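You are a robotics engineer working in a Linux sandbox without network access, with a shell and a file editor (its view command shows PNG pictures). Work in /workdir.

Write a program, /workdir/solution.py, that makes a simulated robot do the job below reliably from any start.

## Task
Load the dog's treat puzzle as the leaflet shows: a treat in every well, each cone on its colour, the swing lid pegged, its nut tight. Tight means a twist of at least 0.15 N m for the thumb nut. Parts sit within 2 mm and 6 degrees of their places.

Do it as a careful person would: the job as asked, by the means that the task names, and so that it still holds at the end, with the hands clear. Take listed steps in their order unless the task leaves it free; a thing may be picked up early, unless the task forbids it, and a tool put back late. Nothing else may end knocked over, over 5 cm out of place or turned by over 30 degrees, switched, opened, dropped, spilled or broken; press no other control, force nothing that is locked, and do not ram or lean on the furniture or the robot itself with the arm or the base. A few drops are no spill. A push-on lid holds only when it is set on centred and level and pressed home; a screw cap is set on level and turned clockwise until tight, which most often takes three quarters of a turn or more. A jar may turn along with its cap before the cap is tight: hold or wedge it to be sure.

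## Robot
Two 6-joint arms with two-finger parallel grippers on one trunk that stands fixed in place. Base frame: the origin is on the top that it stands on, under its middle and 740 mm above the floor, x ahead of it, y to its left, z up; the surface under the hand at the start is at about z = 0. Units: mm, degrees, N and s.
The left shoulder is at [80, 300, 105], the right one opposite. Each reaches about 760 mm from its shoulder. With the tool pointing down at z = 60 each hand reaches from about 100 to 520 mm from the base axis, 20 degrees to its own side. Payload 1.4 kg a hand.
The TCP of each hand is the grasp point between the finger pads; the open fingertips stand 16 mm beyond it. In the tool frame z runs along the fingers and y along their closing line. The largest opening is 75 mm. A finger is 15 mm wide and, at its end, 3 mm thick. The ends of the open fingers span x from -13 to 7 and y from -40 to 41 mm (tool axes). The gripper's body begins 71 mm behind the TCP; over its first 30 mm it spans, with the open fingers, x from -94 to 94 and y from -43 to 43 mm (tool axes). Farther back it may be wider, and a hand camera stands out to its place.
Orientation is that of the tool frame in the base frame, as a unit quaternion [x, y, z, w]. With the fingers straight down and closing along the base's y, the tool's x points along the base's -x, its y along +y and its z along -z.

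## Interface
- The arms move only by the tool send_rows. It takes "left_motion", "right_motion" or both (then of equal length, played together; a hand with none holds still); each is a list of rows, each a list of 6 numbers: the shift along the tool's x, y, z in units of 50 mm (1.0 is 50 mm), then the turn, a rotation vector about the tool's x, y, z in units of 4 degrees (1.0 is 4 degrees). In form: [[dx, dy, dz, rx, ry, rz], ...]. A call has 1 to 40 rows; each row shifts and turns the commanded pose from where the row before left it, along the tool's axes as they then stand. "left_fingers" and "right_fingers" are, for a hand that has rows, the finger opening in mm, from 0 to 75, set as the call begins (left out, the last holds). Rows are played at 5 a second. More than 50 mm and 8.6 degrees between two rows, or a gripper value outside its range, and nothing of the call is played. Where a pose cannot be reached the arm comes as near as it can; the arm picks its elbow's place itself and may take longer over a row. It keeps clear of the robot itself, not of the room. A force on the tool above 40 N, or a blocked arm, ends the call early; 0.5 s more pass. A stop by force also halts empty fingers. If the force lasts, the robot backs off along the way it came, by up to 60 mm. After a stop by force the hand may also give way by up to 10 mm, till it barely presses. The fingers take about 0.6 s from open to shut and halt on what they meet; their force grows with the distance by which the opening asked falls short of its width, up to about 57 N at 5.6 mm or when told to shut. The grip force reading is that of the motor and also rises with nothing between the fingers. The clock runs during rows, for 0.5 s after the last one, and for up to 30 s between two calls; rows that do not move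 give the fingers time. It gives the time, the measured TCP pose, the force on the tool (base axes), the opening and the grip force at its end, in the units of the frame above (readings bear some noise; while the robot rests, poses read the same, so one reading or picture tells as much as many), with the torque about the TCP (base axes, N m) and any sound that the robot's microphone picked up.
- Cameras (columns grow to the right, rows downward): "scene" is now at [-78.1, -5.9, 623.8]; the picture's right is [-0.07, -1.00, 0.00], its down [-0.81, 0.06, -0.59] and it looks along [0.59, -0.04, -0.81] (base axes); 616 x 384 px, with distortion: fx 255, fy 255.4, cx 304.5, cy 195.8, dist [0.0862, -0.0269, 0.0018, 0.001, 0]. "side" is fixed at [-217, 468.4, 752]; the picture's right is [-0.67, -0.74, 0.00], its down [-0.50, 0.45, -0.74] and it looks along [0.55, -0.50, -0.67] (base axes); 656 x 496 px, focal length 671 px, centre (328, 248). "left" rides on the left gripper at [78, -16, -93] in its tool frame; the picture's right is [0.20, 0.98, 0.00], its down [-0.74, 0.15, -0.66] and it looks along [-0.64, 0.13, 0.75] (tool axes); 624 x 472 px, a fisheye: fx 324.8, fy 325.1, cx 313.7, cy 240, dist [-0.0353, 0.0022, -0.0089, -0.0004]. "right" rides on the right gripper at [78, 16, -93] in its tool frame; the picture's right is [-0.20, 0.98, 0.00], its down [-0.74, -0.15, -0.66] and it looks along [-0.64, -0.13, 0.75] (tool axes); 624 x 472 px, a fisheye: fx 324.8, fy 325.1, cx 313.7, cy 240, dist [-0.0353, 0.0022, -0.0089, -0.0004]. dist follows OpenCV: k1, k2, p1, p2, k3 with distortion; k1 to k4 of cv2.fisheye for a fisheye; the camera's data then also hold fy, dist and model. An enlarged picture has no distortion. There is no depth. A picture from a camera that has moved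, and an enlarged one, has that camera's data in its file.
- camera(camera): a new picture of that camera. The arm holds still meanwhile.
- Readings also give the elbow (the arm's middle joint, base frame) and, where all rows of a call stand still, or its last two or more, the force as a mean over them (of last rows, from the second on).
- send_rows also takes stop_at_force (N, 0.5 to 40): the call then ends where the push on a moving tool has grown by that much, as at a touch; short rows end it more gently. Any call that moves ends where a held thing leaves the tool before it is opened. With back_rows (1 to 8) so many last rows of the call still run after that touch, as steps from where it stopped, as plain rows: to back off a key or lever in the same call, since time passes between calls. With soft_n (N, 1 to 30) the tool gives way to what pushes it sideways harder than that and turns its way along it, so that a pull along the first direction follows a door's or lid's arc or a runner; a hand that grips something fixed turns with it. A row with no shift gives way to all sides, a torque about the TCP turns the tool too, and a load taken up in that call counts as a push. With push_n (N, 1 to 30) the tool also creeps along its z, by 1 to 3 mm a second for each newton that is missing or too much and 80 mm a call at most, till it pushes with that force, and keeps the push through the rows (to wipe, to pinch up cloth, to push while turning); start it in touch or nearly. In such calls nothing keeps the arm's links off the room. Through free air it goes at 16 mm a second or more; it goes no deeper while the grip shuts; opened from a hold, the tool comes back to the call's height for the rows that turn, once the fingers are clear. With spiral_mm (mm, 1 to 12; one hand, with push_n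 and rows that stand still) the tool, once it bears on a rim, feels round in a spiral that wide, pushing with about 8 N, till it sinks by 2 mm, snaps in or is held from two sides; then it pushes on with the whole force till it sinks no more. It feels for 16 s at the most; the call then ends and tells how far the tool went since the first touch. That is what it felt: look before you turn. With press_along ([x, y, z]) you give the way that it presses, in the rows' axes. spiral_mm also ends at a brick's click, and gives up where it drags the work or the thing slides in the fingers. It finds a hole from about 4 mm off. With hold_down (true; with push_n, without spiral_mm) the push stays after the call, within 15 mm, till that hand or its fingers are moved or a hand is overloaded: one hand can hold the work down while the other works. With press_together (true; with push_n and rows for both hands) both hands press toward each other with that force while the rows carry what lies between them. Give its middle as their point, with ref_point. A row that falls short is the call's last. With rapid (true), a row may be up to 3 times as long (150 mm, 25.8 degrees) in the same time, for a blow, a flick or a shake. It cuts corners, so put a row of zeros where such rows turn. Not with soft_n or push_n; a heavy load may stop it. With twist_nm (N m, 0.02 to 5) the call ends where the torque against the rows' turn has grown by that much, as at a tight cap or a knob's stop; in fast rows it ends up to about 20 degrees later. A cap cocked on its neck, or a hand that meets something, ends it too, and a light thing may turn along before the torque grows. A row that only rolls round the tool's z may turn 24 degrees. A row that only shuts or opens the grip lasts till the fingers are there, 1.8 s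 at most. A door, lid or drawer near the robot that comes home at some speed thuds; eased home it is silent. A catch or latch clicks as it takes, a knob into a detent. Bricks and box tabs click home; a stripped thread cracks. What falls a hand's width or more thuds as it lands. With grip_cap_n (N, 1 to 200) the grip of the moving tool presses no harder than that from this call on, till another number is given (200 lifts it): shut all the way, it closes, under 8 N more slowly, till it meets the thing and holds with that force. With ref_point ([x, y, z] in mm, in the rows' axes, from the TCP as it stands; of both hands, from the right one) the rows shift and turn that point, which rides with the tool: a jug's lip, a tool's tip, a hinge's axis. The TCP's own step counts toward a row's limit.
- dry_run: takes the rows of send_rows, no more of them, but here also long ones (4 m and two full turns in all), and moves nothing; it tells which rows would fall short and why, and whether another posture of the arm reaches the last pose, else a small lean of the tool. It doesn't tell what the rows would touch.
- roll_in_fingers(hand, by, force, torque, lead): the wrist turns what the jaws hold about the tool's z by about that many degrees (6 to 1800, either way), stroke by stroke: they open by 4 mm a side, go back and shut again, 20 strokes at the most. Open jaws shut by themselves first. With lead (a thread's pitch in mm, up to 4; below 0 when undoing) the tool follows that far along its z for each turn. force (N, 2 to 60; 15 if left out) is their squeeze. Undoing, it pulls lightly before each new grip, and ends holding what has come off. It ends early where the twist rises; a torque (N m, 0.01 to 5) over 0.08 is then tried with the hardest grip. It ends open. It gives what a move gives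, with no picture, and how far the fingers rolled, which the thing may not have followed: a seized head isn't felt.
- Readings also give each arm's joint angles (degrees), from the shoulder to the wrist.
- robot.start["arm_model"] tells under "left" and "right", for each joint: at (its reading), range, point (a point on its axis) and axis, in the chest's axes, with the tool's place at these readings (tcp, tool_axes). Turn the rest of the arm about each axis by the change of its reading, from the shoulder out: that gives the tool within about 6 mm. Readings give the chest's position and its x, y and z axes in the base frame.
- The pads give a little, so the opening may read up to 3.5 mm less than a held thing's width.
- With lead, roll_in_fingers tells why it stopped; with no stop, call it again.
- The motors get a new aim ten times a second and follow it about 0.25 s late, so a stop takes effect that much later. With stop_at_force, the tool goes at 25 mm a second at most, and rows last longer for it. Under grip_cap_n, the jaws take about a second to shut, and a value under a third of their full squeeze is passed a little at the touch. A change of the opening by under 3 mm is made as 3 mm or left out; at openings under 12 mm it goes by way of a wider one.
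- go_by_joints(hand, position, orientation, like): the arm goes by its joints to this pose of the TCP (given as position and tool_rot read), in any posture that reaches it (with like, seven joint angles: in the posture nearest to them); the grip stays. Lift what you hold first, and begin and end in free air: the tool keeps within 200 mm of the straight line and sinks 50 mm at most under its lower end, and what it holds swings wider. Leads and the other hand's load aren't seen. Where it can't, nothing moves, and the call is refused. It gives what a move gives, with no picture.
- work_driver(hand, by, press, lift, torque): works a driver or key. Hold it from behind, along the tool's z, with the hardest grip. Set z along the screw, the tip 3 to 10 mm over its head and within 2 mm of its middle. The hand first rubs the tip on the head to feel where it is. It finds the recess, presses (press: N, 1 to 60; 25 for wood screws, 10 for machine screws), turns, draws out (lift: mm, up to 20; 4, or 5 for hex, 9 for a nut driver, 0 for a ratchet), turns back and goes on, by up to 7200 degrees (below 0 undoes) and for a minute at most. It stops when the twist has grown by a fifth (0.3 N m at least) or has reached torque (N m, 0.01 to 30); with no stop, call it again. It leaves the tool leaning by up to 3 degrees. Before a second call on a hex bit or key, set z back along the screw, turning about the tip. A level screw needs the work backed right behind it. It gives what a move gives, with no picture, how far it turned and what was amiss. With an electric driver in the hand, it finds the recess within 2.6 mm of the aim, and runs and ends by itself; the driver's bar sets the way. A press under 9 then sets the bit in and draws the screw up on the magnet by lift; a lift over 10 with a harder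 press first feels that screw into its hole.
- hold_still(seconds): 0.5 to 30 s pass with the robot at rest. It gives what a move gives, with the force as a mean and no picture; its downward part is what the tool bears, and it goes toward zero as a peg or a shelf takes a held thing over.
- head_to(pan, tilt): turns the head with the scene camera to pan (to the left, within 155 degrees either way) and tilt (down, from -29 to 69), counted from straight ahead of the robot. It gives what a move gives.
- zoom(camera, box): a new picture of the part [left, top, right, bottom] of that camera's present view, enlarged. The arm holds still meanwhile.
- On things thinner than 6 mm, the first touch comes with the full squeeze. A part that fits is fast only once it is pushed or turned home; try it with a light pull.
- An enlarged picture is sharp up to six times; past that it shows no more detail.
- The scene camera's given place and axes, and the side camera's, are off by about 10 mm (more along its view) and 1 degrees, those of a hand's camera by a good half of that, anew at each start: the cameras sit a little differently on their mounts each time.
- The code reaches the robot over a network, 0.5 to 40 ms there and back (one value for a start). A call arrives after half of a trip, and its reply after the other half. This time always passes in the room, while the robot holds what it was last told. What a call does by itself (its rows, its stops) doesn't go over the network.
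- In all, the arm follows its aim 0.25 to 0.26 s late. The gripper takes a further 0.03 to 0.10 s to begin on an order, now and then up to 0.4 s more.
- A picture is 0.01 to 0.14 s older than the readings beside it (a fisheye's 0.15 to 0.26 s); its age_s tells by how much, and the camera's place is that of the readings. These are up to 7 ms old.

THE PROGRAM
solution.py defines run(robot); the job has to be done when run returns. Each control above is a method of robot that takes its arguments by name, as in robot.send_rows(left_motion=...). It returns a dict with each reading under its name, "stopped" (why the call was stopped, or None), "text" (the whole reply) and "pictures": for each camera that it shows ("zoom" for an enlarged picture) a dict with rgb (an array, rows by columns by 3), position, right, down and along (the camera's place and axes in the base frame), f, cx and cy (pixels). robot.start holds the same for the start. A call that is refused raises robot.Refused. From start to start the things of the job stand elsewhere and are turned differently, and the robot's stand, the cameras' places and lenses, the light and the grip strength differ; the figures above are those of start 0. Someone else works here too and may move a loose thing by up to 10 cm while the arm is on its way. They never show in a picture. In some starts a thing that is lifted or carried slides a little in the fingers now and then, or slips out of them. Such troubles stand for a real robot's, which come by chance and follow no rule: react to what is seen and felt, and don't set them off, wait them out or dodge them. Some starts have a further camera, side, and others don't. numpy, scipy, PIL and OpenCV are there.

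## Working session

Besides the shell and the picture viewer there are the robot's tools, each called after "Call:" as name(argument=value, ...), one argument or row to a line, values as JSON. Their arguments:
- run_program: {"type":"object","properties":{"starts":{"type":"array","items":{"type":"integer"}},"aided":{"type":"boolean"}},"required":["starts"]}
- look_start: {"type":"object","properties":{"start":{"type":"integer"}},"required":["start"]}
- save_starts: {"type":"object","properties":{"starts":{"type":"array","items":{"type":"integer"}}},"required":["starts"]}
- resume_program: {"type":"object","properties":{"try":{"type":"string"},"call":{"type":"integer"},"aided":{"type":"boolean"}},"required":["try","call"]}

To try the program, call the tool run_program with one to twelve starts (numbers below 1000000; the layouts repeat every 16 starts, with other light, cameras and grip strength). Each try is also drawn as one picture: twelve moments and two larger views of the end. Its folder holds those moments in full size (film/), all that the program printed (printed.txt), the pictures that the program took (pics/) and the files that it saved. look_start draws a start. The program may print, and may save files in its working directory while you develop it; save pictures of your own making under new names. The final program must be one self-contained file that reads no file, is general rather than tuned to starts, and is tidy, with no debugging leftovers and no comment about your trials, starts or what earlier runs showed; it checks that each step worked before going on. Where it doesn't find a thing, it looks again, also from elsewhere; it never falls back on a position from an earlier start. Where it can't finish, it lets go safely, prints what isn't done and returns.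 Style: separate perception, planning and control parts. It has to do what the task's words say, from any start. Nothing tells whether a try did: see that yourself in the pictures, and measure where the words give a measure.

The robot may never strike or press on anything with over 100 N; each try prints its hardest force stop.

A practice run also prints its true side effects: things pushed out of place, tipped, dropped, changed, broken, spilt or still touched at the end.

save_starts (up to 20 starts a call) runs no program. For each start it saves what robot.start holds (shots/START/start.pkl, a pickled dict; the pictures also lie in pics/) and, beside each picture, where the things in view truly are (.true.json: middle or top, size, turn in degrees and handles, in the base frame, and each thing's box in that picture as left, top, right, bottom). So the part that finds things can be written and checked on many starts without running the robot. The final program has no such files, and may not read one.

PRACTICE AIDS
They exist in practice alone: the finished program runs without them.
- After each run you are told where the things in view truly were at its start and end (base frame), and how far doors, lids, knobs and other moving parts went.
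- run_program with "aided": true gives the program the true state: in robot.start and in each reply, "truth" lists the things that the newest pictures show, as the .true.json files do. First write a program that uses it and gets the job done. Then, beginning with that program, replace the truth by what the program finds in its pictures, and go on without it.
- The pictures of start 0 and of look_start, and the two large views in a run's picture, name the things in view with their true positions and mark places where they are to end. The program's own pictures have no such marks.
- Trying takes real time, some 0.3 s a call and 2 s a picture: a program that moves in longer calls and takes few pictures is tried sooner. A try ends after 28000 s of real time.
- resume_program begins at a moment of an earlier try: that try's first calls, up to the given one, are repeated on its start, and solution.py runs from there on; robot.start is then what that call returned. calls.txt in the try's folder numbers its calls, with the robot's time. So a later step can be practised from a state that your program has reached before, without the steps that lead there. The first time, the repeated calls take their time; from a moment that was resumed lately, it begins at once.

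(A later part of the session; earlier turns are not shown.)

```bash
cd /workdir && cat prog/d_planning.py
```

```text
# ======================================================================================================================
# Planning
# ======================================================================================================================

DOWN = about("y", 180.0)
FINGERTIP = 16.0        # beyond the TCP
BITE = 6.0              # by which the fingertips reach past a part's axis
JAW_PLAY = 5.0          # on each side of a part that is to be taken
TRAVEL_HEIGHT = 84.0    # of the lowest point of the hand and its load
JOINT_MARGIN = 8.0
STRAIGHT_ELBOW = 20.0   # below this angle the arm is all but stretched out
SIGHTINGS = 7           # looks at the board that calibrate an arm
RELAY_COST = 2.0        # of setting a part down on its way
TILTS = np.arange(-180, 180, 5)
# Points of the left hand, each with the distance that the robot keeps between it and the axis of its own shoulder
HAND_BULK = np.array([[77, -19, -109, 54], [-7, 46, -60, 54], [-7, -46, -60, 54], [-49, 21, -86, 80], [-49, -21, -86, 80]])


class Kinematics:
    """One arm: a swivel, three pitch joints, a wrist yaw and a roll, with the errors that calibration has found."""

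    def __init__(self, start, side):
        model, chest = start["arm_model"][side], np.array(start["chest position"])
        real = [i for i, axis in enumerate(model["axis"]) if any(axis)]
        self.zero = np.array(model["at"])[real]
        self.limits = np.array(model["range"])[real]
        self.limits[2, 0] = STRAIGHT_ELBOW
        self.points = np.array(model["point"])[real] + chest
        self.axes = unit(np.array(model["axis"])[real])
        self.tool = pose_of(model["tool_axes"], model["tcp"] + chest)
        self.base = self.points[0] * [1, 1, 0]
        square = np.r_[0, self.zero[1:4], 90, 0]
        square[3] += rotation_of(DOWN @ inv(self.forward(square)))[1]
        links = self._links(square)
        self.points = np.array([apply(link, point) for link, point in zip(links, self.points)])
        self.axes = np.array([link[:3, :3] @ axis for link, axis in zip(links, self.axes)])
        self.tool, self.zero = links[-1] @ self.tool, square
        self.offsets, self.stand, self.camera_slip = np.zeros(6), np.eye(4), np.eye(4)

    def _links(self, joints):
        links, pose = [], np.eye(4)
        for point, axis, angle in zip(self.points, self.axes, np.moveaxis(joints - self.zero, -1, 0)):
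            pose = pose @ shift(point) @ turn(np.multiply.outer(angle, axis)) @ shift(-point)
            links.append(pose)
        return links

    def forward(self, joints):
        """The tool's pose as the robot reads it."""
        return self._links(joints)[-1] @ self.tool

    def inverse(self, poses):
        """Elbow-up joint angles for poses as the robot reads them; out of reach, the elbow is past its limit."""
        wrist = np.r_[self.points[5, :2], self.points[4, 2]]
        motion = poses.reshape(-1, 4, 4) @ inv(self.tool)
        at = apply(motion, wrist[None])[:, 0] - self.base
        swivel = np.degrees(np.arctan2(at[:, 1], at[:, 0]))
        pitch, yaw, roll = Rotation.from_matrix((about("z", -swivel) @ motion)[:, :3, :3]).as_euler("YXZ", True).T
        shoulder, elbow, knuckle, centre = (np.vstack([self.points[1:4], wrist]) - self.base) @ [1, 0, -1j]
        upper, fore = elbow - shoulder, knuckle - elbow
        span = norm(at[:, :2]) - 1j * at[:, 2] - (centre - knuckle) * np.exp(1j * np.radians(pitch)) - shoulder
        bend = np.arccos(np.clip((abs(span) ** 2 - abs(upper) ** 2 - abs(fore) ** 2) / (2 * abs(upper * fore)), -1, 1))
        bend -= np.angle(fore / upper)
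        lift = np.angle(span / (upper + fore * np.exp(1j * bend)))
        lift, bend = np.degrees(lift), np.degrees(bend)
        turns = np.stack([swivel, lift, bend, pitch - lift - bend, yaw, roll], 1)
        return (self.zero + turns * np.sign(self.axes.sum(1))).reshape(poses.shape[:-2] + (6,))

    def pose(self, joints):
        """Where the tool truly is."""
        return self.stand @ self.forward(joints + self.offsets)

    def joints(self, poses):
        return self.inverse(inv(self.stand) @ poses) - self.offsets

    def camera(self, joints, reported):
        return self.pose(joints) @ inv(self.forward(joints)) @ reported @ self.camera_slip

    def margin(self, joints):
        return np.minimum(joints - self.limits[:, 0], self.limits[:, 1] - joints).min(-1) - JOINT_MARGIN

    def body_room(self, joints):
        """The room between the hand and the arm's own shoulder and upper arm."""
        links = self._links(joints)
        bulk = apply(links[-1] @ self.tool, HAND_BULK[:, :3] * [1, np.sign(self.base[1]), 1])
        shoulder = distance_to(apply(inv(links[0]), bulk), self.base + [33, 0, 0], self.base + [35, 0, 124])
        upper_arm = distance_to(apply(inv(links[1]), bulk), self.points[1], self.points[2]) - 8
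        return (np.minimum(shoulder, upper_arm) - HAND_BULK[:, 3]).min(-1)

    def bearing(self, poses):
        offset = poses[..., :3, 3] - self.base
        return np.degrees(np.arctan2(offset[..., 1], offset[..., 0]))

    def polar(self, bearing, radius, z, heading=0.0, tilt=0.0):
        """Tool poses around the arm's foot; a positive tilt points the fingers away from it."""
        return (shift(self.base + UP * z) @ about("z", bearing) @ shift(radius, 0, 0)
                @ about("z", heading) @ about("y", -tilt) @ DOWN)

    def calibrate(self, sightings, tip_rays):
        """Fits the errors to (joints, reported camera, board in the camera's frame) and to the rays of the fingertips.

        Returns the board's pose and the misfit, which is about 1 when all is well."""
        joints, reported, boards = (np.array(column) for column in zip(*sightings))
        first = levelled(reported[0] @ boards[0])
        mount = inv(self.forward(joints[0])) @ reported[0]
        noise = np.outer(norm(boards[:, :3, 3]) / 200, [0.4, 0.4, 0.4, 0.12, 0.12, 0.12])

        def adopt(x):
            self.offsets, self.camera_slip = x[:6], nudge(x[6:12])
            self.stand = shift(self.base + UP * x[12]) @ turn([x[13], x[14], 0]) @ shift(-self.base)
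            return first @ nudge([x[15], x[16], 0, 0, 0, x[17]])

        def misses(x):
            error = inv(adopt(x)) @ self.camera(joints, reported) @ boards
            tips = apply(inv(mount @ self.camera_slip), [[4 + x[18], side * (39.3 + x[19]), FINGERTIP] for side in (-1, 1)])
            return np.r_[(np.c_[error[:, :3, 3], rotation_of(error)] / noise).ravel(), np.cross(tips, tip_rays).ravel() / 0.2]

        x, left = solve(misses, [2] * 6 + [5, 5, 9] + [0.7] * 3 + [4, 1, 1, 50, 50, 10, 0.5, 0.4])
        return adopt(x), np.sqrt(np.mean(left ** 2))


# ---------------------------------------------------------------------------------------------------------- obstacles

def finger(side, opening):
    """Corners of one finger in the tool's frame."""
    sections = ((0, -4.5, 4.5, 2.5), (8, -8, 6, 4), (20, -13, 7, 7), (36, -16, 10, 16), (55, -20, 14, 27), (87, -24, 20, 30))
    return np.array([[x, side * (opening / 2 + y), FINGERTIP - up] for up, back, front, thick in sections
                     for x, share in ((back, 1), ((back + front) / 2, 0.9), (front, 0.5)) for y in (0, share * thick)])


def hand_points(opening):
    plate = [[x, y, -71] for x in (-94, -47, 0) for y in (-43, 0, 43)]
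    camera = [[x, y, z] for x, z in ((50, -85), (94, -80), (94, -115)) for y in (-30, 0, 30)]
    wrist = [[x, y, z] for x, y in ((-90, 0), (-44, 42), (-44, -42)) for z in (-130, -200)]
    return np.vstack([finger(-1, opening), finger(1, opening), plate, camera, wrist])


def block(pose, size, top, corner=0.0):
    """An upright prism with a rounded rectangle as its footprint."""
    return [*pose[:2, 3], np.radians(yaw_of(pose)), size[0] / 2 - corner, size[1] / 2 - corner, corner, top]


def post(point, radius, top):
    return block(shift(point), (2 * radius, 2 * radius), top, radius)


def block_around(thing):
    points = thing.points
    (x, y), size, yaw = cv2.minAreaRect(np.float32(points[:, :2]))
    corner = min(size) / 2 if lean_of(thing.pose) < 30 and thing.kind is not LID else 5
    return block(shift(x, y, 0) @ about("z", yaw), size, points[:, 2].max(), corner)


def clearance(points, blocks):
    """For each set of points, its least distance from the blocks; below 0 inside one."""
    least = np.full(points.shape[:-2], 50.0)
    for x, y, yaw, half_length, half_width, corner, top in blocks:
        local = (points[..., 0] - x + 1j * (points[..., 1] - y)) * np.exp(-1j * yaw)
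        u, v = abs(local.real) - half_length, abs(local.imag) - half_width
        aside = np.hypot(np.maximum(u, 0), np.maximum(v, 0)) + np.minimum(np.maximum(u, v), 0) - corner
        least = np.minimum(least, np.maximum(aside, points[..., 2] - top).min(-1))
    return least


@dataclass
class Table:
    """What is known of the things on the table."""
    places: list
    feet: list = field(default_factory=list)        # of the arms
    board: np.ndarray = None
    leaflet: np.ndarray = None
    trays: list = field(default_factory=list)
    loose: list = field(default_factory=list)
    holders: list = field(default_factory=list)     # the sockets in which the pegs stood
    letdowns: list = field(default_factory=list)    # things that could not be taken

    def level(self, point):
        surfaces = [(self.board, BOARD_SIZE, BOARD_TOP)] + [(tray, TRAY_SIZE, TRAY_FLOOR) for tray in self.trays]
        return next((z for pose, size, z in surfaces if np.all(abs(apply(inv(pose), point)[:2]) < np.divide(size, 2))), 0.0)

    def placed(self, board):
        return [Thing(place.kind, place.pose(board)) for place in self.places if place.filled]

    def cargo(self):
        """The solids that stand on the board, in its frame."""
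        return [apply(thing.pose, solid) for thing in self.placed(np.eye(4)) if thing.kind is not TREAT
                for solid in thing.kind.body.solids]

    def thing_at(self, place):
        return next(iter(Thing(place.kind, place.pose(self.board)).kin(self.loose, 26)), None)

    def note(self, thing):
        """Adds a loose thing, unless it is printed on the leaflet, part of the robot, in its place or known better."""
        printed = apply(inv(self.leaflet), thing.middle)
        if printed[0] > 0 and abs(printed[1]) < LEAFLET_WIDTH / 2 + 0.4 * printed[0] or not -30 < thing.middle[0] < 580:
            return
        if min(norm((thing.middle - foot)[:2]) for foot in [*self.feet, 0 * UP]) < 62 or thing.kin(self.placed(self.board), 26):
            return
        known = thing.kin(self.loose, 18)
        if all(thing.doubt < other.doubt for other in known):
            self.loose = [other for other in self.loose if other not in known] + [thing]

    def remove(self, thing):
        """Notes that a thing has been taken. A peg that stood upright leaves its socket behind."""
        self.loose.remove(thing)
        self.letdowns.remove(thing)
        if thing.kind is PEG and lean_of(thing.pose) < 30:
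            self.holders.append(thing.middle)

    def distrust(self, thing):
        return thing.doubt + len(thing.kin(self.letdowns, 20))

    def walls(self):
        """What the hand cannot pass over: the head's mast and the leaning leaflet."""
        return [post([0, 0, 0], 28, 900), *(block(self.leaflet @ shift(150 + 0.42 * z, 0, 0), (300, LEAFLET_WIDTH + 30), z + 30)
                                            for z in range(0, 270, 30))]

    def blocks(self, without=None):
        out = [*self.walls(), post([0, 0, 0], 48, 60), *(post(holder, 12, 18) for holder in self.holders),
               *(post(foot, 42, 150) for foot in self.feet), *(block(shift(foot - [8, 0, 0]), (70, 205), 5) for foot in self.feet),
               block(self.board, BOARD_SIZE, BOARD_TOP, 24), post(apply(self.board, [*STUD, 0]), 5, BOARD_TOP + STUD_HEIGHT)]
        length, width = TRAY_SIZE
        for tray in self.trays:
            out.append(block(tray, TRAY_SIZE, TRAY_FLOOR - 2))
            for side in (-1, 1):
                out.append(block(tray @ shift(side * (length / 2 - 2), 0, 0), (4, width), TRAY_RIM))
                out.append(block(tray @ shift(0, side * (width / 2 - 2), 0), (length, 4), TRAY_RIM))
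        others = [thing for thing in self.loose if thing is not without and thing.doubt < 1.5]
        return out + [block_around(thing) for thing in others + self.placed(self.board)]


# ------------------------------------------------------------------------------------------------------------- grasps

def headings(kind):
    return about("z", np.arange(0, 360, kind.period or 15))


def grasps(kind):
    """Tool poses in the part's frame, by tilt about the closing line and by heading."""
    tilt = np.radians(TILTS)
    tips = np.c_[-BITE * np.sin(tilt), 0 * tilt, kind.waist + (kind.grip - kind.waist) * np.cos(tilt) + 3 * np.sin(2 * abs(tilt))]
    return headings(kind)[None] @ (shift(tips) @ about("y", TILTS) @ DOWN @ shift(0, 0, -FINGERTIP))[:, None]


def rate(arm, tools, opening, blocks, rise):
    """A cost for each tool pose, from which the hand must also be able to rise straight; infinite if it won't do."""
    cost = np.full(tools.shape[:-2], np.inf)
    usable = (tools[..., 2, 2] < -0.3) & (abs(tools[..., 2, 1]) < 0.35)
    if not usable.any():
        return cost
    poses = tools[usable]
    joints = arm.joints(poses)
    margin = np.minimum(arm.margin(joints), arm.margin(arm.joints(shift(0, 0, rise) @ poses)))
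    points, fingers = apply(poses, hand_points(opening)), 2 * len(finger(1, opening))
    near = [b for b in blocks if norm(poses[0, :2, 3] - b[:2]) < 300 + sum(b[3:6])]
    room = np.minimum(clearance(points[:, :fingers], near), clearance(points[:, fingers:], near) - 5)
    body_room = arm.body_room(joints)
    tilt = np.degrees(np.arccos(np.clip(-poses[:, 2, 2], -1, 1)))
    barred = (margin < 0) | (room < -4) | (body_room < 3) | (points[..., 2].min(1) < 0) | (points[:, fingers:, 2].min(1) < 8)
    cost[usable] = np.where(barred, np.inf, (tilt / 14) ** 2 + 0.5 * ramp(margin, 8, 0) ** 2 + 0.3 * (joints[:, 5] / 100) ** 2
                            + 1.5 * ramp(room, 8, 0) ** 2 + 3 * np.maximum(1 - room, 0) + 5 * ramp(body_room, 22, 3))
    return cost


def rate_taking(arm, kind, pose, blocks):
    return rate(arm, pose @ grasps(kind), kind.width + 2 * JAW_PLAY, blocks, 20)


def rate_placing(arm, table, place, holds, without=None):
    """The same for tool poses in the part's frame at a place; it is good to have the rings in the camera's view."""
    tools = place.pose(table.board, place.release) @ holds
    cost = rate(arm, tools, place.kind.width + 6, table.blocks(without), place.entry - place.release + 8)
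    rings = apply(inv(tools), apply(table.board, [[*xy, 0] for xy in RINGS.values()]))
    return cost + 0.25 * ramp(rings[..., 0], 30, 70).sum(-1)


def rate_setting_down(arm, table, kind, hold, spots):
    """Tool poses by spot and heading with their costs. If the fingers stick out below the part, it has to drop a little."""
    tools = np.array(spots)[:, None] @ headings(kind) @ inv(hold)
    floors = np.array([table.level(spot[:3, 3]) for spot in spots])[:, None]
    drop = np.maximum(floors + 1 - apply(tools, hand_points(kind.width))[..., 2].min(-1), 0)
    tools[..., 2, 3] += drop
    cost = rate(arm, tools, kind.width + 2 * JAW_PLAY, table.blocks(), 22)
    return tools, cost + drop + 0.02 * np.arange(len(spots))[:, None]


def by_promise(tools, cost, count=20):
    """Indices of the usable tool poses, the cheapest first; each makes those like it less promising."""
    cost, turns = cost.copy(), tools[..., :3, :3].reshape(cost.shape + (9,))
    while count and np.isfinite(cost.min()):
        best, count = np.unravel_index(cost.argmin(), cost.shape), count - 1
        yield best
        cost += 3 * ramp(norm(turns - turns[best]), 0.7, 0)
        cost[best] = np.inf


def free_spots(table, kind, without=None):
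    """Poses on the table where a part can be set down with room around it, those within reach of both arms first."""
    spots = []
    for lean in kind.rests:
        radius = max(kind.width, kind.height) / 2 + 18
        rim = np.vstack([lathed([(radius, 0), (radius / 2, 0)], 12) + [x, 0, TRAY_FLOOR + 2]
                         for x in (np.linspace(-88, 88, 5) if kind is LID else [0])])
        grid = np.array([shift(x, y, 0) @ about("z", yaw) for x in range(110, 440, 30) for y in range(-330, 331, 30)
                         for yaw in (range(0, 180, 30) if kind is LID else [0])])
        grid = grid[clearance(apply(grid, rim), table.blocks(without)) > 0]
        grid = grid[np.argsort(np.max([norm(grid[:, :3, 3] - foot) for foot in table.feet], 0))[:12 if lean else 36]]
        spots += [shift(0, 0, table.level(spot[:3, 3])) @ spot @ about("z", yaw) @ kind.resting(lean)
                  for spot in grid for yaw in (range(0, 360, 45) if lean == 90 else [0])]
    return spots


@dataclass
class Move:
    """One arm takes a thing at one tilt and brings it to its place, or to a spot from where it can be taken better."""
    cost: float
    side: str = None
    thing: Thing = None
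    place: Place = None
    onward: np.ndarray = None     # by tilt, the cost of setting it down
    spot: np.ndarray = None


def plan_move(arms, table, places):
    """The best next move toward filling one of the places; None if no arm can do one."""
    moves, relays = [Move(np.inf)], []
    things = [thing for thing in table.loose if any(thing.kind is place.kind for place in places)]
    taking = {(side, thing): rate_taking(arm, thing.kind, thing.pose, table.blocks(thing)).min(1) + table.distrust(thing)
              for side, arm in arms.items() for thing in things}
    for place in places:
        itself = table.thing_at(place)
        placing = {side: rate_placing(arm, table, place, grasps(place.kind), itself).min(1) for side, arm in arms.items()}
        for (side, thing), cost in taking.items():
            if thing.kind is place.kind:
                moves.append(Move((cost + placing[side]).min(), side, thing, place, placing[side]))
                relays.append((cost.min() + np.min(list(placing.values())) + RELAY_COST, side, thing, place, placing))
    bound, side, thing, place, placing = min(relays, key=lambda relay: relay[0], default=[np.inf] * 5)
    if bound < min(move.cost for move in moves):
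        blocks = table.blocks(thing)
        for spot in free_spots(table, thing.kind, thing):
            if thing.kind is PEG and lean_of(spot) < 30:
                continue
            there = {other: rate_taking(arm, thing.kind, spot, blocks).min(1) for other, arm in arms.items()}
            onward = min((there[other] + placing[other]).min() for other in arms)
            moves.append(Move((taking[side, thing] + there[side]).min() + RELAY_COST + onward, side, thing, place, there[side], spot))
    best = min(moves, key=lambda move: move.cost)
    return best if np.isfinite(best.cost) else None


# -------------------------------------------------------------------------------------------------------------- paths

def eased(arm, poses, points=None):
    """The poses tilted and pushed outward as far as the arm needs; with points, raised till those can travel."""
    each, room = np.arange(len(poses)), 3 if points is None else 16
    for _ in range(2):
        frames = about("z", arm.bearing(poses))
        options = turn(-np.arange(0, 50, 1.5)[:, None, None] * frames[:, :3, 1]) @ poses
        options[..., :3, 3] = poses[:, :3, 3]
        if points is not None:
            options[..., 2, 3] += np.maximum(TRAVEL_HEIGHT - apply(options, points)[..., 2].min(-1), 0)
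        poses = options[np.minimum(arm.margin(arm.joints(options)), -0.5).argmax(0), each]
        if arm.body_room(arm.joints(poses)).min() >= room:
            break
        options = shift(np.arange(0, 130, 4)[:, None, None] * frames[:, :3, 0]) @ poses
        poses = options[np.minimum(arm.body_room(arm.joints(options)), room).argmax(0), each]
    return poses


def plan_crossing(arm, first, last, points, walls):
    """Joint angles from one raised pose to another; the hand is drawn in on the way if a wall is in between."""
    best = None, -np.inf
    needed = min(10, *clearance(apply(np.array([first, last]), points), walls)) - 2
    for radius in (None, 280, 168):
        drawn_in = [arm.polar(arm.bearing(end), radius, 125.0) for end in (first, last)] if radius else []
        stations = arm.joints(np.array([first, *drawn_in, last]))
        joints = np.vstack([np.linspace(a, b, 2 + int(abs(b - a).max() / 5))[1:] for a, b in zip(stations, stations[1:])])
        poses = eased(arm, arm.pose(joints), points)
        spare = clearance(apply(poses, points), walls).min() - needed
        if spare > best[1]:
            best = arm.joints(poses), spare
        if spare >= 0:
            break
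    return best[0]


def plan_look(arm, point):
    """A tool pose from which the hand's camera looks steeply down on a point."""
    target = shift(point)
    return arm.polar(arm.bearing(target), max(200, norm((point - arm.base)[:2]) + 10), point[2] + 70, tilt=-8.0)


def plan_sightings(arm, lens, mount, table):
    """Tool poses, as unlike each other as can be, from which the hand's camera sees the whole board."""
    poses = np.array([arm.polar(arm.bearing(table.board) + aside, radius, z, heading, tilt)
                      for aside in (-18, 0, 18) for radius in (200, 260, 320, 380, 430) for z in (105.0, 145.0)
                      for heading in (-75, -40, 0, 40, 75) for tilt in (-10, 5, 18)])
    joints = arm.joints(poses)
    poses = poses[(arm.margin(joints) > 0) & (arm.body_room(joints) > 20)
                  & (clearance(apply(poses, hand_points(75)), table.walls()) > 25)]
    wells = apply(table.board, [[*xy, 0] for xy in WELLS])
    shown = lens.inside(lens.pixels(apply(lens.pose @ inv(poses @ mount), wells)), 50).sum(1)
    slant = unit(apply(poses, mount[None, :3, 3])[:, 0] - table.board[:3, 3])[:, 2]
    quality = shown + 8 * np.minimum(slant, 0.7)
    poses = poses[quality >= min(quality.max() - 0.6, np.sort(quality)[-5 * SIGHTINGS:][0])]
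    joints = arm.joints(poses) * [2, 1, 1, 1, 2, 0.5]
    chosen = [norm(joints - joints.mean(0)).argmin()]
    while len(chosen) < SIGHTINGS:
        chosen.append(norm(joints[:, None] - joints[chosen]).min(1).argmax())
    return poses[sorted(chosen, key=lambda i: joints[i, 5])]
```

```bash
cd /workdir && cat prog/e_control.py prog/f_lookout.py
```

```text
# ======================================================================================================================
# Control
# ======================================================================================================================

DITHER = np.outer((-1) ** np.arange(12) * np.linspace(1, 0, 12, endpoint=False), [0.7, 0.6, -0.8, 1.0, 1.5, 1.5])
FRICTION_LAG = np.array([0.2, 0.3, 0.15, 0.3, 0.35, 0.3])
MOST_TRIM = 1.5         # by which a joint's command may differ from its aim
HELD_UP = 3.5           # by which the tool trails its aim when it has met something
PARK_BEARING = 75.0


class Setback(Exception):
    """A step did not go as expected; the table has to be looked at again."""


def box_around(pixels, size, spare):
    low, high = pixels.min(0) - spare, pixels.max(0) + spare
    middle, half = np.clip((low + high) / 2, 0, size), np.maximum((high - low) / 2, 55)
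    return [int(edge) for edge in np.r_[np.maximum(middle - half, 0), np.minimum(middle + half, size)]]


class Arm:
    """Moves one arm to true poses. Its joints sag and stick, so every aim is checked against the readings."""

    def __init__(self, robot, side, table):
        self.robot, self.side, self.table = robot, side, table
        self.model = Kinematics(robot.start, side)
        self._note(robot.start)
        self.lens = View(robot.start["pictures"][side])
        self.mount = inv(self.reading) @ self.lens.pose
        self.command, self.trim = self.joints, np.zeros(6)
        self.held, self.hold = None, None       # the kind in the fingers, and its pose in the tool's frame
        self.parked = None

    def _note(self, reply):
        rotation = Rotation.from_quat(reply[self.side + "_tool_rot"]).as_rotvec(degrees=True)
        self.reading = shift(reply[self.side + "_position"]) @ turn(rotation)
        self.joints = self.model.inverse(self.reading)
        self.width = reply[self.side + "_gripper_width"]

    @property
    def pose(self):
        return self.model.pose(self.joints)

    @property
    def points(self):
        load = [] if self.held is None else [apply(self.hold, self.held.points[::4])]
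        return np.vstack([hand_points(self.width), *load])

    # --------------------------------------------------------------------------------------------------------- moving

    def _rows(self, path):
        poses = self.model.forward(np.vstack([self.command, path]))
        steps = inv(poses[:-1]) @ poses[1:]
        return np.c_[steps[:, :3, 3] / 50, rotation_of(steps) / 4]

    def _send(self, rows, opening=None, **options):
        if opening is not None:
            options[self.side + "_fingers"] = float(np.clip(opening, 0, 75))
        reply = self.robot.send_rows(**{self.side + "_motion": rows.tolist()}, **options)
        self.parked = None
        self._note(reply)
        return reply

    def play(self, path, **options):
        """Commands the joint angles, one to a row."""
        for start in range(0, len(path), 40):
            part = path[start:start + 40]
            reply = self._send(self._rows(part), **options)
            self.command = part[-1]
            if reply["stopped"] or "out of reach" in reply["text"]:
                self.command = self.joints
                raise Setback(f"the {self.side} arm was stopped: {reply['stopped'] or 'out of reach'}")

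    def follow(self, joints, step=28.0, **options):
        """Passes through the joint angles in rows of at most step mm, and comes to rest."""
        way = np.vstack([self.command, joints + self.trim])
        rows = self._rows(way[1:])
        run = np.r_[0, np.cumsum(np.maximum(norm(rows[:, :3]) * 50 / step, norm(rows[:, 3:]) * 4 / 6) + 1e-6)]
        at = np.linspace(0, run[-1], int(run[-1]) + 2)[1:]
        self.play(np.array([np.interp(np.r_[at, at[-1]], run, column) for column in way.T]).T, **options)

    def line(self, pose, step=12.0):
        """Goes straight to the pose, leading each joint by as much as its friction holds it back."""
        first = self.model.pose(self.command - self.trim)
        joints = self.model.joints(between(first, pose, 2 + int(norm(gap(pose, first)[:3]) / 10)))
        self.follow(joints + FRICTION_LAG * np.clip((joints - self.joints) / 0.6, -1, 1), step)

    def settle(self, pose, within):
        """Comes to rest at the pose. A fading dither shakes the joints out of their friction."""
        aim = self.model.joints(pose)
        if norm(gap(pose, self.pose)[:3]) > 6:
            self.line(pose)
        for gain in (0.9, 0.6, 0.5, 0.4):
            self.play(aim + self.trim + np.vstack([DITHER, np.zeros((2, 6))]))
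            self.trim = np.clip(self.trim + gain * (aim - self.joints), -MOST_TRIM, MOST_TRIM)
            if norm(gap(pose, self.pose)[:3] * [1, 1, 0.5]) < within:
                break

    def lower(self, pose, stage=9.0, free_to=0.0):
        """Goes straight down to the pose in stages, and gives up where it is held up. Returns the height left.

        It steers against drift as long as it is in free air, which ends at free_to above the pose."""
        height, steer = self.pose[2, 3] - pose[2, 3], np.zeros(3)
        for z in np.linspace(height, 0, 2 + int(abs(height) / stage))[1:]:
            self.line(shift(steer + z * UP) @ pose, step=5.0)
            miss = gap(shift(z * UP) @ pose, self.pose)[:3]
            if miss[2] < -HELD_UP:
                break
            if z >= free_to:
                steer = np.clip(steer + miss * [0.8, 0.8, 0], -1.5, 1.5)
        return self.pose[2, 3] - pose[2, 3]

    def rise(self, straight=0.0):
        """Goes up by so much without turning, and on to travelling height."""
        if straight:
            self.line(eased(self.model, shift(straight * UP) @ self.pose[None])[0], step=7.0)
        top = eased(self.model, self.pose[None], self.points)[0]
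        if top[2, 3] > self.pose[2, 3] + 3:
            self.follow(self._slope(self.pose, top))

    def _slope(self, first, last):
        return self.model.joints(eased(self.model, between(first, last, 6)))

    def _route(self, pose):
        ends = eased(self.model, np.array([self.pose, pose]), self.points)
        return plan_crossing(self.model, *ends, self.points, self.table.walls())

    def cross(self, pose, **options):
        """Goes at travelling height to the pose, or to above it."""
        self.rise()
        self.follow(self._route(pose), **options)
        if abs(self.command - self.trim - self.joints).max() > MOST_TRIM:
            self.command = self.joints + self.trim

    def hover(self, pose, within):
        """Crosses to the pose, comes down to it and settles there."""
        self.cross(pose)
        self.follow(self._slope(self.pose, pose), step=16.0)
        self.settle(eased(self.model, pose[None])[0], within)

    def choose(self, tools, cost, purpose):
        """The index of the most promising tool pose to which the robot's own body leaves a way."""
        for index in by_promise(tools, cost):
            route = self._route(tools[index])
            way = np.vstack([route[::-1 - len(route) // 30][::-1], self._slope(self.model.pose(route[-1]), tools[index])])
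            if "fall short" not in self.robot.dry_run(**{self.side + "_motion": self._rows(way + self.trim).tolist()})["text"]:
                return index
        raise Setback(f"the {self.side} arm has no way to {purpose}")

    def park(self, bearing=PARK_BEARING):
        if self.parked != bearing:
            self.cross(self.model.polar(bearing * np.sign(self.model.base[1]), 240, 195.0, tilt=10.0))
            self.parked = bearing

    # -------------------------------------------------------------------------------------------------------- fingers

    def set_fingers(self, opening, rows=3, **options):
        self.play(np.tile(self.command, (rows, 1)), opening=opening, **options)

    def grip(self, kind, hold):
        self.set_fingers(0, rows=6, grip_cap_n=kind.squeeze)
        self.held, self.hold = kind, hold
        if not self.holding():
            self.let_go(JAW_PLAY)
            raise Setback(f"the fingers did not close on the {kind.name}")

    def holding(self):
        return self.held is not None and -6 < self.width - self.held.width < 4.5

    def let_go(self, play):
        kind, self.held = self.held, None
        self.set_fingers(max(self.width, kind.width) + 2 * play, grip_cap_n=200)

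    def feel_in(self, radius):
        """Presses down and searches in a spiral for the way in."""
        self._send(np.zeros((3, 6)), push_n=6, spiral_mm=radius, press_along=(-UP @ self.pose[:3, :3]).tolist())
        self.command = self.joints + self.trim

    def screw(self, angle, torque):
        reply = self.robot.roll_in_fingers(hand=self.side, by=angle, force=25, torque=torque, lead=THREAD_PITCH)
        self._note(reply)
        self.held, self.command = None, self.joints + self.trim
        return reply

    # --------------------------------------------------------------------------------------------------------- camera

    def raw_look(self):
        return View(self.robot.camera(camera=self.side)["pictures"][self.side])

    def look(self, points=None):
        """A picture with its true pose; enlarged, if points are given that it is to show."""
        if points is None:
            view = self.raw_look()
        else:
            pixels = self.lens.pixels(apply(self.lens.pose @ inv(self.pose @ self.mount @ self.model.camera_slip), points))
            view = View(self.robot.zoom(camera=self.side, box=box_around(pixels, self.lens.size, 25))["pictures"]["zoom"])
        creep = view.eye - (self.reading @ self.mount)[:3, 3]
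        self.reading = shift(creep) @ self.reading
        self.joints = self.model.inverse(self.reading)
        view.pose = self.model.camera(self.joints, view.pose)
        return view

    def hidden(self, view, load=True):
        """The mask of what the fingers, and what they hold, cover in a picture."""
        solids = [apply(self.pose, finger(side, self.width)[k:k + 18]) for side in (-1, 1) for k in (0, 12, 24)]
        if load and self.held is not None:
            solids += [apply(self.pose @ self.hold, solid) for solid in self.held.solids]
        return view.cover(solids, grow=round(0.8 * view.scale(self.pose[:3, 3])))


class Body:
    """The two arms, of which one works at a time, and the head."""

    def __init__(self, robot, table):
        self.robot = robot
        self.arms = {side: Arm(robot, side, table) for side in ("left", "right")}
        self.models = {side: arm.model for side, arm in self.arms.items()}
        self.head_lens, self.head_error = None, np.eye(4)

    def use(self, side):
        """That arm, with the other one out of its way."""
        for other, arm in self.arms.items():
            if other != side and arm.parked != PARK_BEARING:
                arm.park()
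        return self.arms[side]

    def nearest_arm(self, point):
        return self.use(min(self.models, key=lambda side: norm(self.models[side].base - point)))

    def park(self, bearing=PARK_BEARING):
        for arm in sorted(self.arms.values(), key=lambda arm: arm.parked is not None):
            arm.park(bearing)

    def face_table(self):
        self.robot.head_to(pan=0, tilt=62)

    def look(self, points=None):
        """A picture of the head's camera; enlarged, if points are given that it is to show."""
        if points is None:
            view = self.head_lens = View(self.robot.camera(camera="scene")["pictures"]["scene"])
        else:
            box = box_around(self.head_lens.pixels(points), self.head_lens.size, 0)
            view = View(self.robot.zoom(camera="scene", box=box)["pictures"]["zoom"])
        view.pose = self.head_error @ view.pose
        return view


# ======================================================================================================================
# Looking: where perception and control together keep the map of the table up to date
# ======================================================================================================================

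TABLE_BOX = (-60, 760, -640, 660)
BOARD_BOX = (40, 600, -400, 450)
TILES = [[[x, y, 0] for x in xs for y in ys] for xs in ((-30, 300), (220, 560)) for ys in ((-620, -130), (-240, 260), (150, 640))]


class Lookout:
    def __init__(self, body, table):
        self.body, self.table = body, table

    def get_bearings(self, first_view):
        """Brings both arms and the head's camera into one frame, by way of the board."""
        body, table = self.body, self.table
        table.feet = [model.base for model in body.models.values()]
        table.board = search_board(first_view, BOARD_BOX)
        table.leaflet, table.trays = search_furniture(first_view, TABLE_BOX, table.board)
        body.face_table()
        seen = self.board_from_head()
        for _ in range(4):
            boards = [self.calibrate(body.use(side)) for side in body.arms]
            before, seen = seen, self.board_from_head()
            if norm(gap(seen, before)[[0, 1, 5]]) < 6:
                break
        else:
            raise Setback("the board does not stay still")
        table.board = between(*boards, 2)[0]
        for model, board in zip(body.models.values(), boards):
            model.stand = table.board @ inv(board) @ model.stand
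        body.head_error = table.board @ inv(seen)
        table.leaflet, table.trays = search_furniture(body.look(), TABLE_BOX, table.board)

    def calibrate(self, arm):
        """Finds the errors of an arm and its camera from its latest looks at the board, once these agree."""
        table, sightings, views, poses = self.table, [], [], []
        for _ in range(4 * SIGHTINGS):
            poses = poses or list(plan_sightings(arm.model, arm.lens, arm.mount, table))
            pose = eased(arm.model, poses.pop()[None], arm.points)[0]
            arm.cross(pose, opening=75)
            arm.settle(pose, within=10)
            view = arm.raw_look()
            views.append(view)
            seen = locate_board(view, table.board, UNKNOWN)
            if seen is None:
                continue
            if norm(gap(seen, table.board)[:2]) > 45:
                poses, sightings = [], []
            table.board = levelled(seen)
            sightings.append((arm.model.inverse(view.pose @ inv(arm.mount)), view.pose, inv(view.pose) @ seen))
            if len(sightings) >= SIGHTINGS:
                tip_rays = view.rays(find_fingertips(views, arm.mount)) @ view.pose[:3, :3]
                board, misfit = arm.model.calibrate(sightings[-SIGHTINGS:], tip_rays)
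                if misfit < 2:
                    return board
        raise Setback(f"the {arm.side} camera could not be calibrated on the board")

    # ------------------------------------------------------------------------------------------------ the whole table

    def board_from_head(self):
        self.body.park()
        for _ in range(3):
            rough = search_board(self.body.look(), BOARD_BOX)
            view = self.body.look(apply(rough, [[x, y, 0] for x in (-150, 150) for y in (-105, 105)]))
            seen = locate_board(view, rough, UNKNOWN, cargo=self.table.cargo())
            if seen is not None:
                return seen
        raise Setback("the board is not in sight")

    def survey(self):
        """Maps the loose things anew."""
        self.table.board, self.table.loose = levelled(self.board_from_head()), []
        self.look_over_table()

    def search(self):
        """Looks for what the survey has missed: with the arms elsewhere, and with the hands' cameras."""
        self.body.park(15.0)
        self.look_over_table()
        for side in self.body.arms:
            arm = self.body.use(side)
            for bearing in range(-60, 121, 45):
                arm.cross(arm.model.polar(bearing * np.sign(arm.model.base[1]), 230, 170.0, tilt=-12.0), opening=75)
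                self.take_stock(arm.look())

    def look_over_table(self):
        self.take_stock(self.body.look(), [LID])
        for tile in TILES:
            self.take_stock(self.body.look(tile))

    def take_stock(self, view, kinds=PARTS):
        for kind in kinds:
            for readings in find_parts(view, kind, self.table.level):
                agreement, pose = readings[0]
                self.table.note(Thing(kind, pose, 12 * max(0.0, 0.75 - agreement)))

    # ---------------------------------------------------------------------------------------------- from close at hand

    def see_board(self, arm):
        """A picture of the hand's camera and the board's pose in it."""
        view = arm.look()
        board = locate_board(view, self.table.board, ON_LEVEL, arm.hidden(view), self.table.cargo())
        if board is None:
            raise Setback("the board is not where it was")
        self.table.board = levelled(board)
        return view, board

    def find_thing(self, arm, thing):
        """Makes out how a thing lies that the map has only roughly."""
        view, kind = arm.look(), thing.kind
        guesses = [(0.6, thing.pose)]
        for readings in find_parts(view, kind, self.table.level):
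            if norm((Thing(kind, readings[0][1]).middle - thing.middle)[:2]) < 22:
                guesses += [reading for lean in kind.rests
                            for reading in [r for r in readings if abs(lean_of(r[1]) - lean) < 1][:2]]
        guesses = [pose for _, pose in sorted(guesses, key=lambda reading: -reading[0])]
        self._update(thing, locate_resting(view, kind, guesses, arm.hidden(view)), 25)

    def see_thing(self, arm, thing):
        """Measures the pose of a thing that lies just under the hand."""
        view = arm.look(None if thing.kind is LID else thing.points)
        self._update(thing, locate_resting(view, thing.kind, [thing.pose], arm.hidden(view)), 8)

    @staticmethod
    def _update(thing, pose, within):
        if pose is None or norm((Thing(thing.kind, pose).middle - thing.middle)[:2]) > within:
            raise Setback(f"the {thing.kind.name} is not where it was seen")
        thing.pose = aligned(thing.kind, pose, thing.pose)

    def see_load(self, arm):
        """Measures how the part lies in the fingers."""
        kind = arm.held
        if not arm.holding():
            raise Setback(f"the {kind.name} has slipped out of the fingers")
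        view = arm.look(None if kind is LID else apply(arm.pose @ arm.hold, kind.points))
        expected = arm.pose @ arm.hold
        pose = locate_held(view, kind, expected, arm.pose @ shift(0, 0, FINGERTIP - BITE), arm.hidden(view, load=False))
        if pose is None:
            raise Setback(f"the {kind.name} cannot be made out in the fingers")
        arm.hold = inv(arm.pose) @ aligned(kind, pose, expected)

    def see_place(self, arm, place):
        """The pose of a place at the level of the board, and how far its mouth is off that."""
        view, board = self.see_board(arm)
        return place.pose(board, 0), lid_offset(view, place, board, arm.hidden(view)) if place.kind is PEG else np.zeros(3)

    def inspect(self, arm, place):
        """Whether the place, which the hand is above, holds its part as it should."""
        view, board = self.see_board(arm)
        kind, home = place.kind, place.pose(board)
        if kind is not LID:
            view = arm.look(apply(home, np.vstack([kind.body.points, kind.body.points + 12 * UP])))
        pose = locate_placed(view, place, board, arm.hidden(view))
        return pose is not None and place.holds(aligned(kind, pose, home), board)
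```

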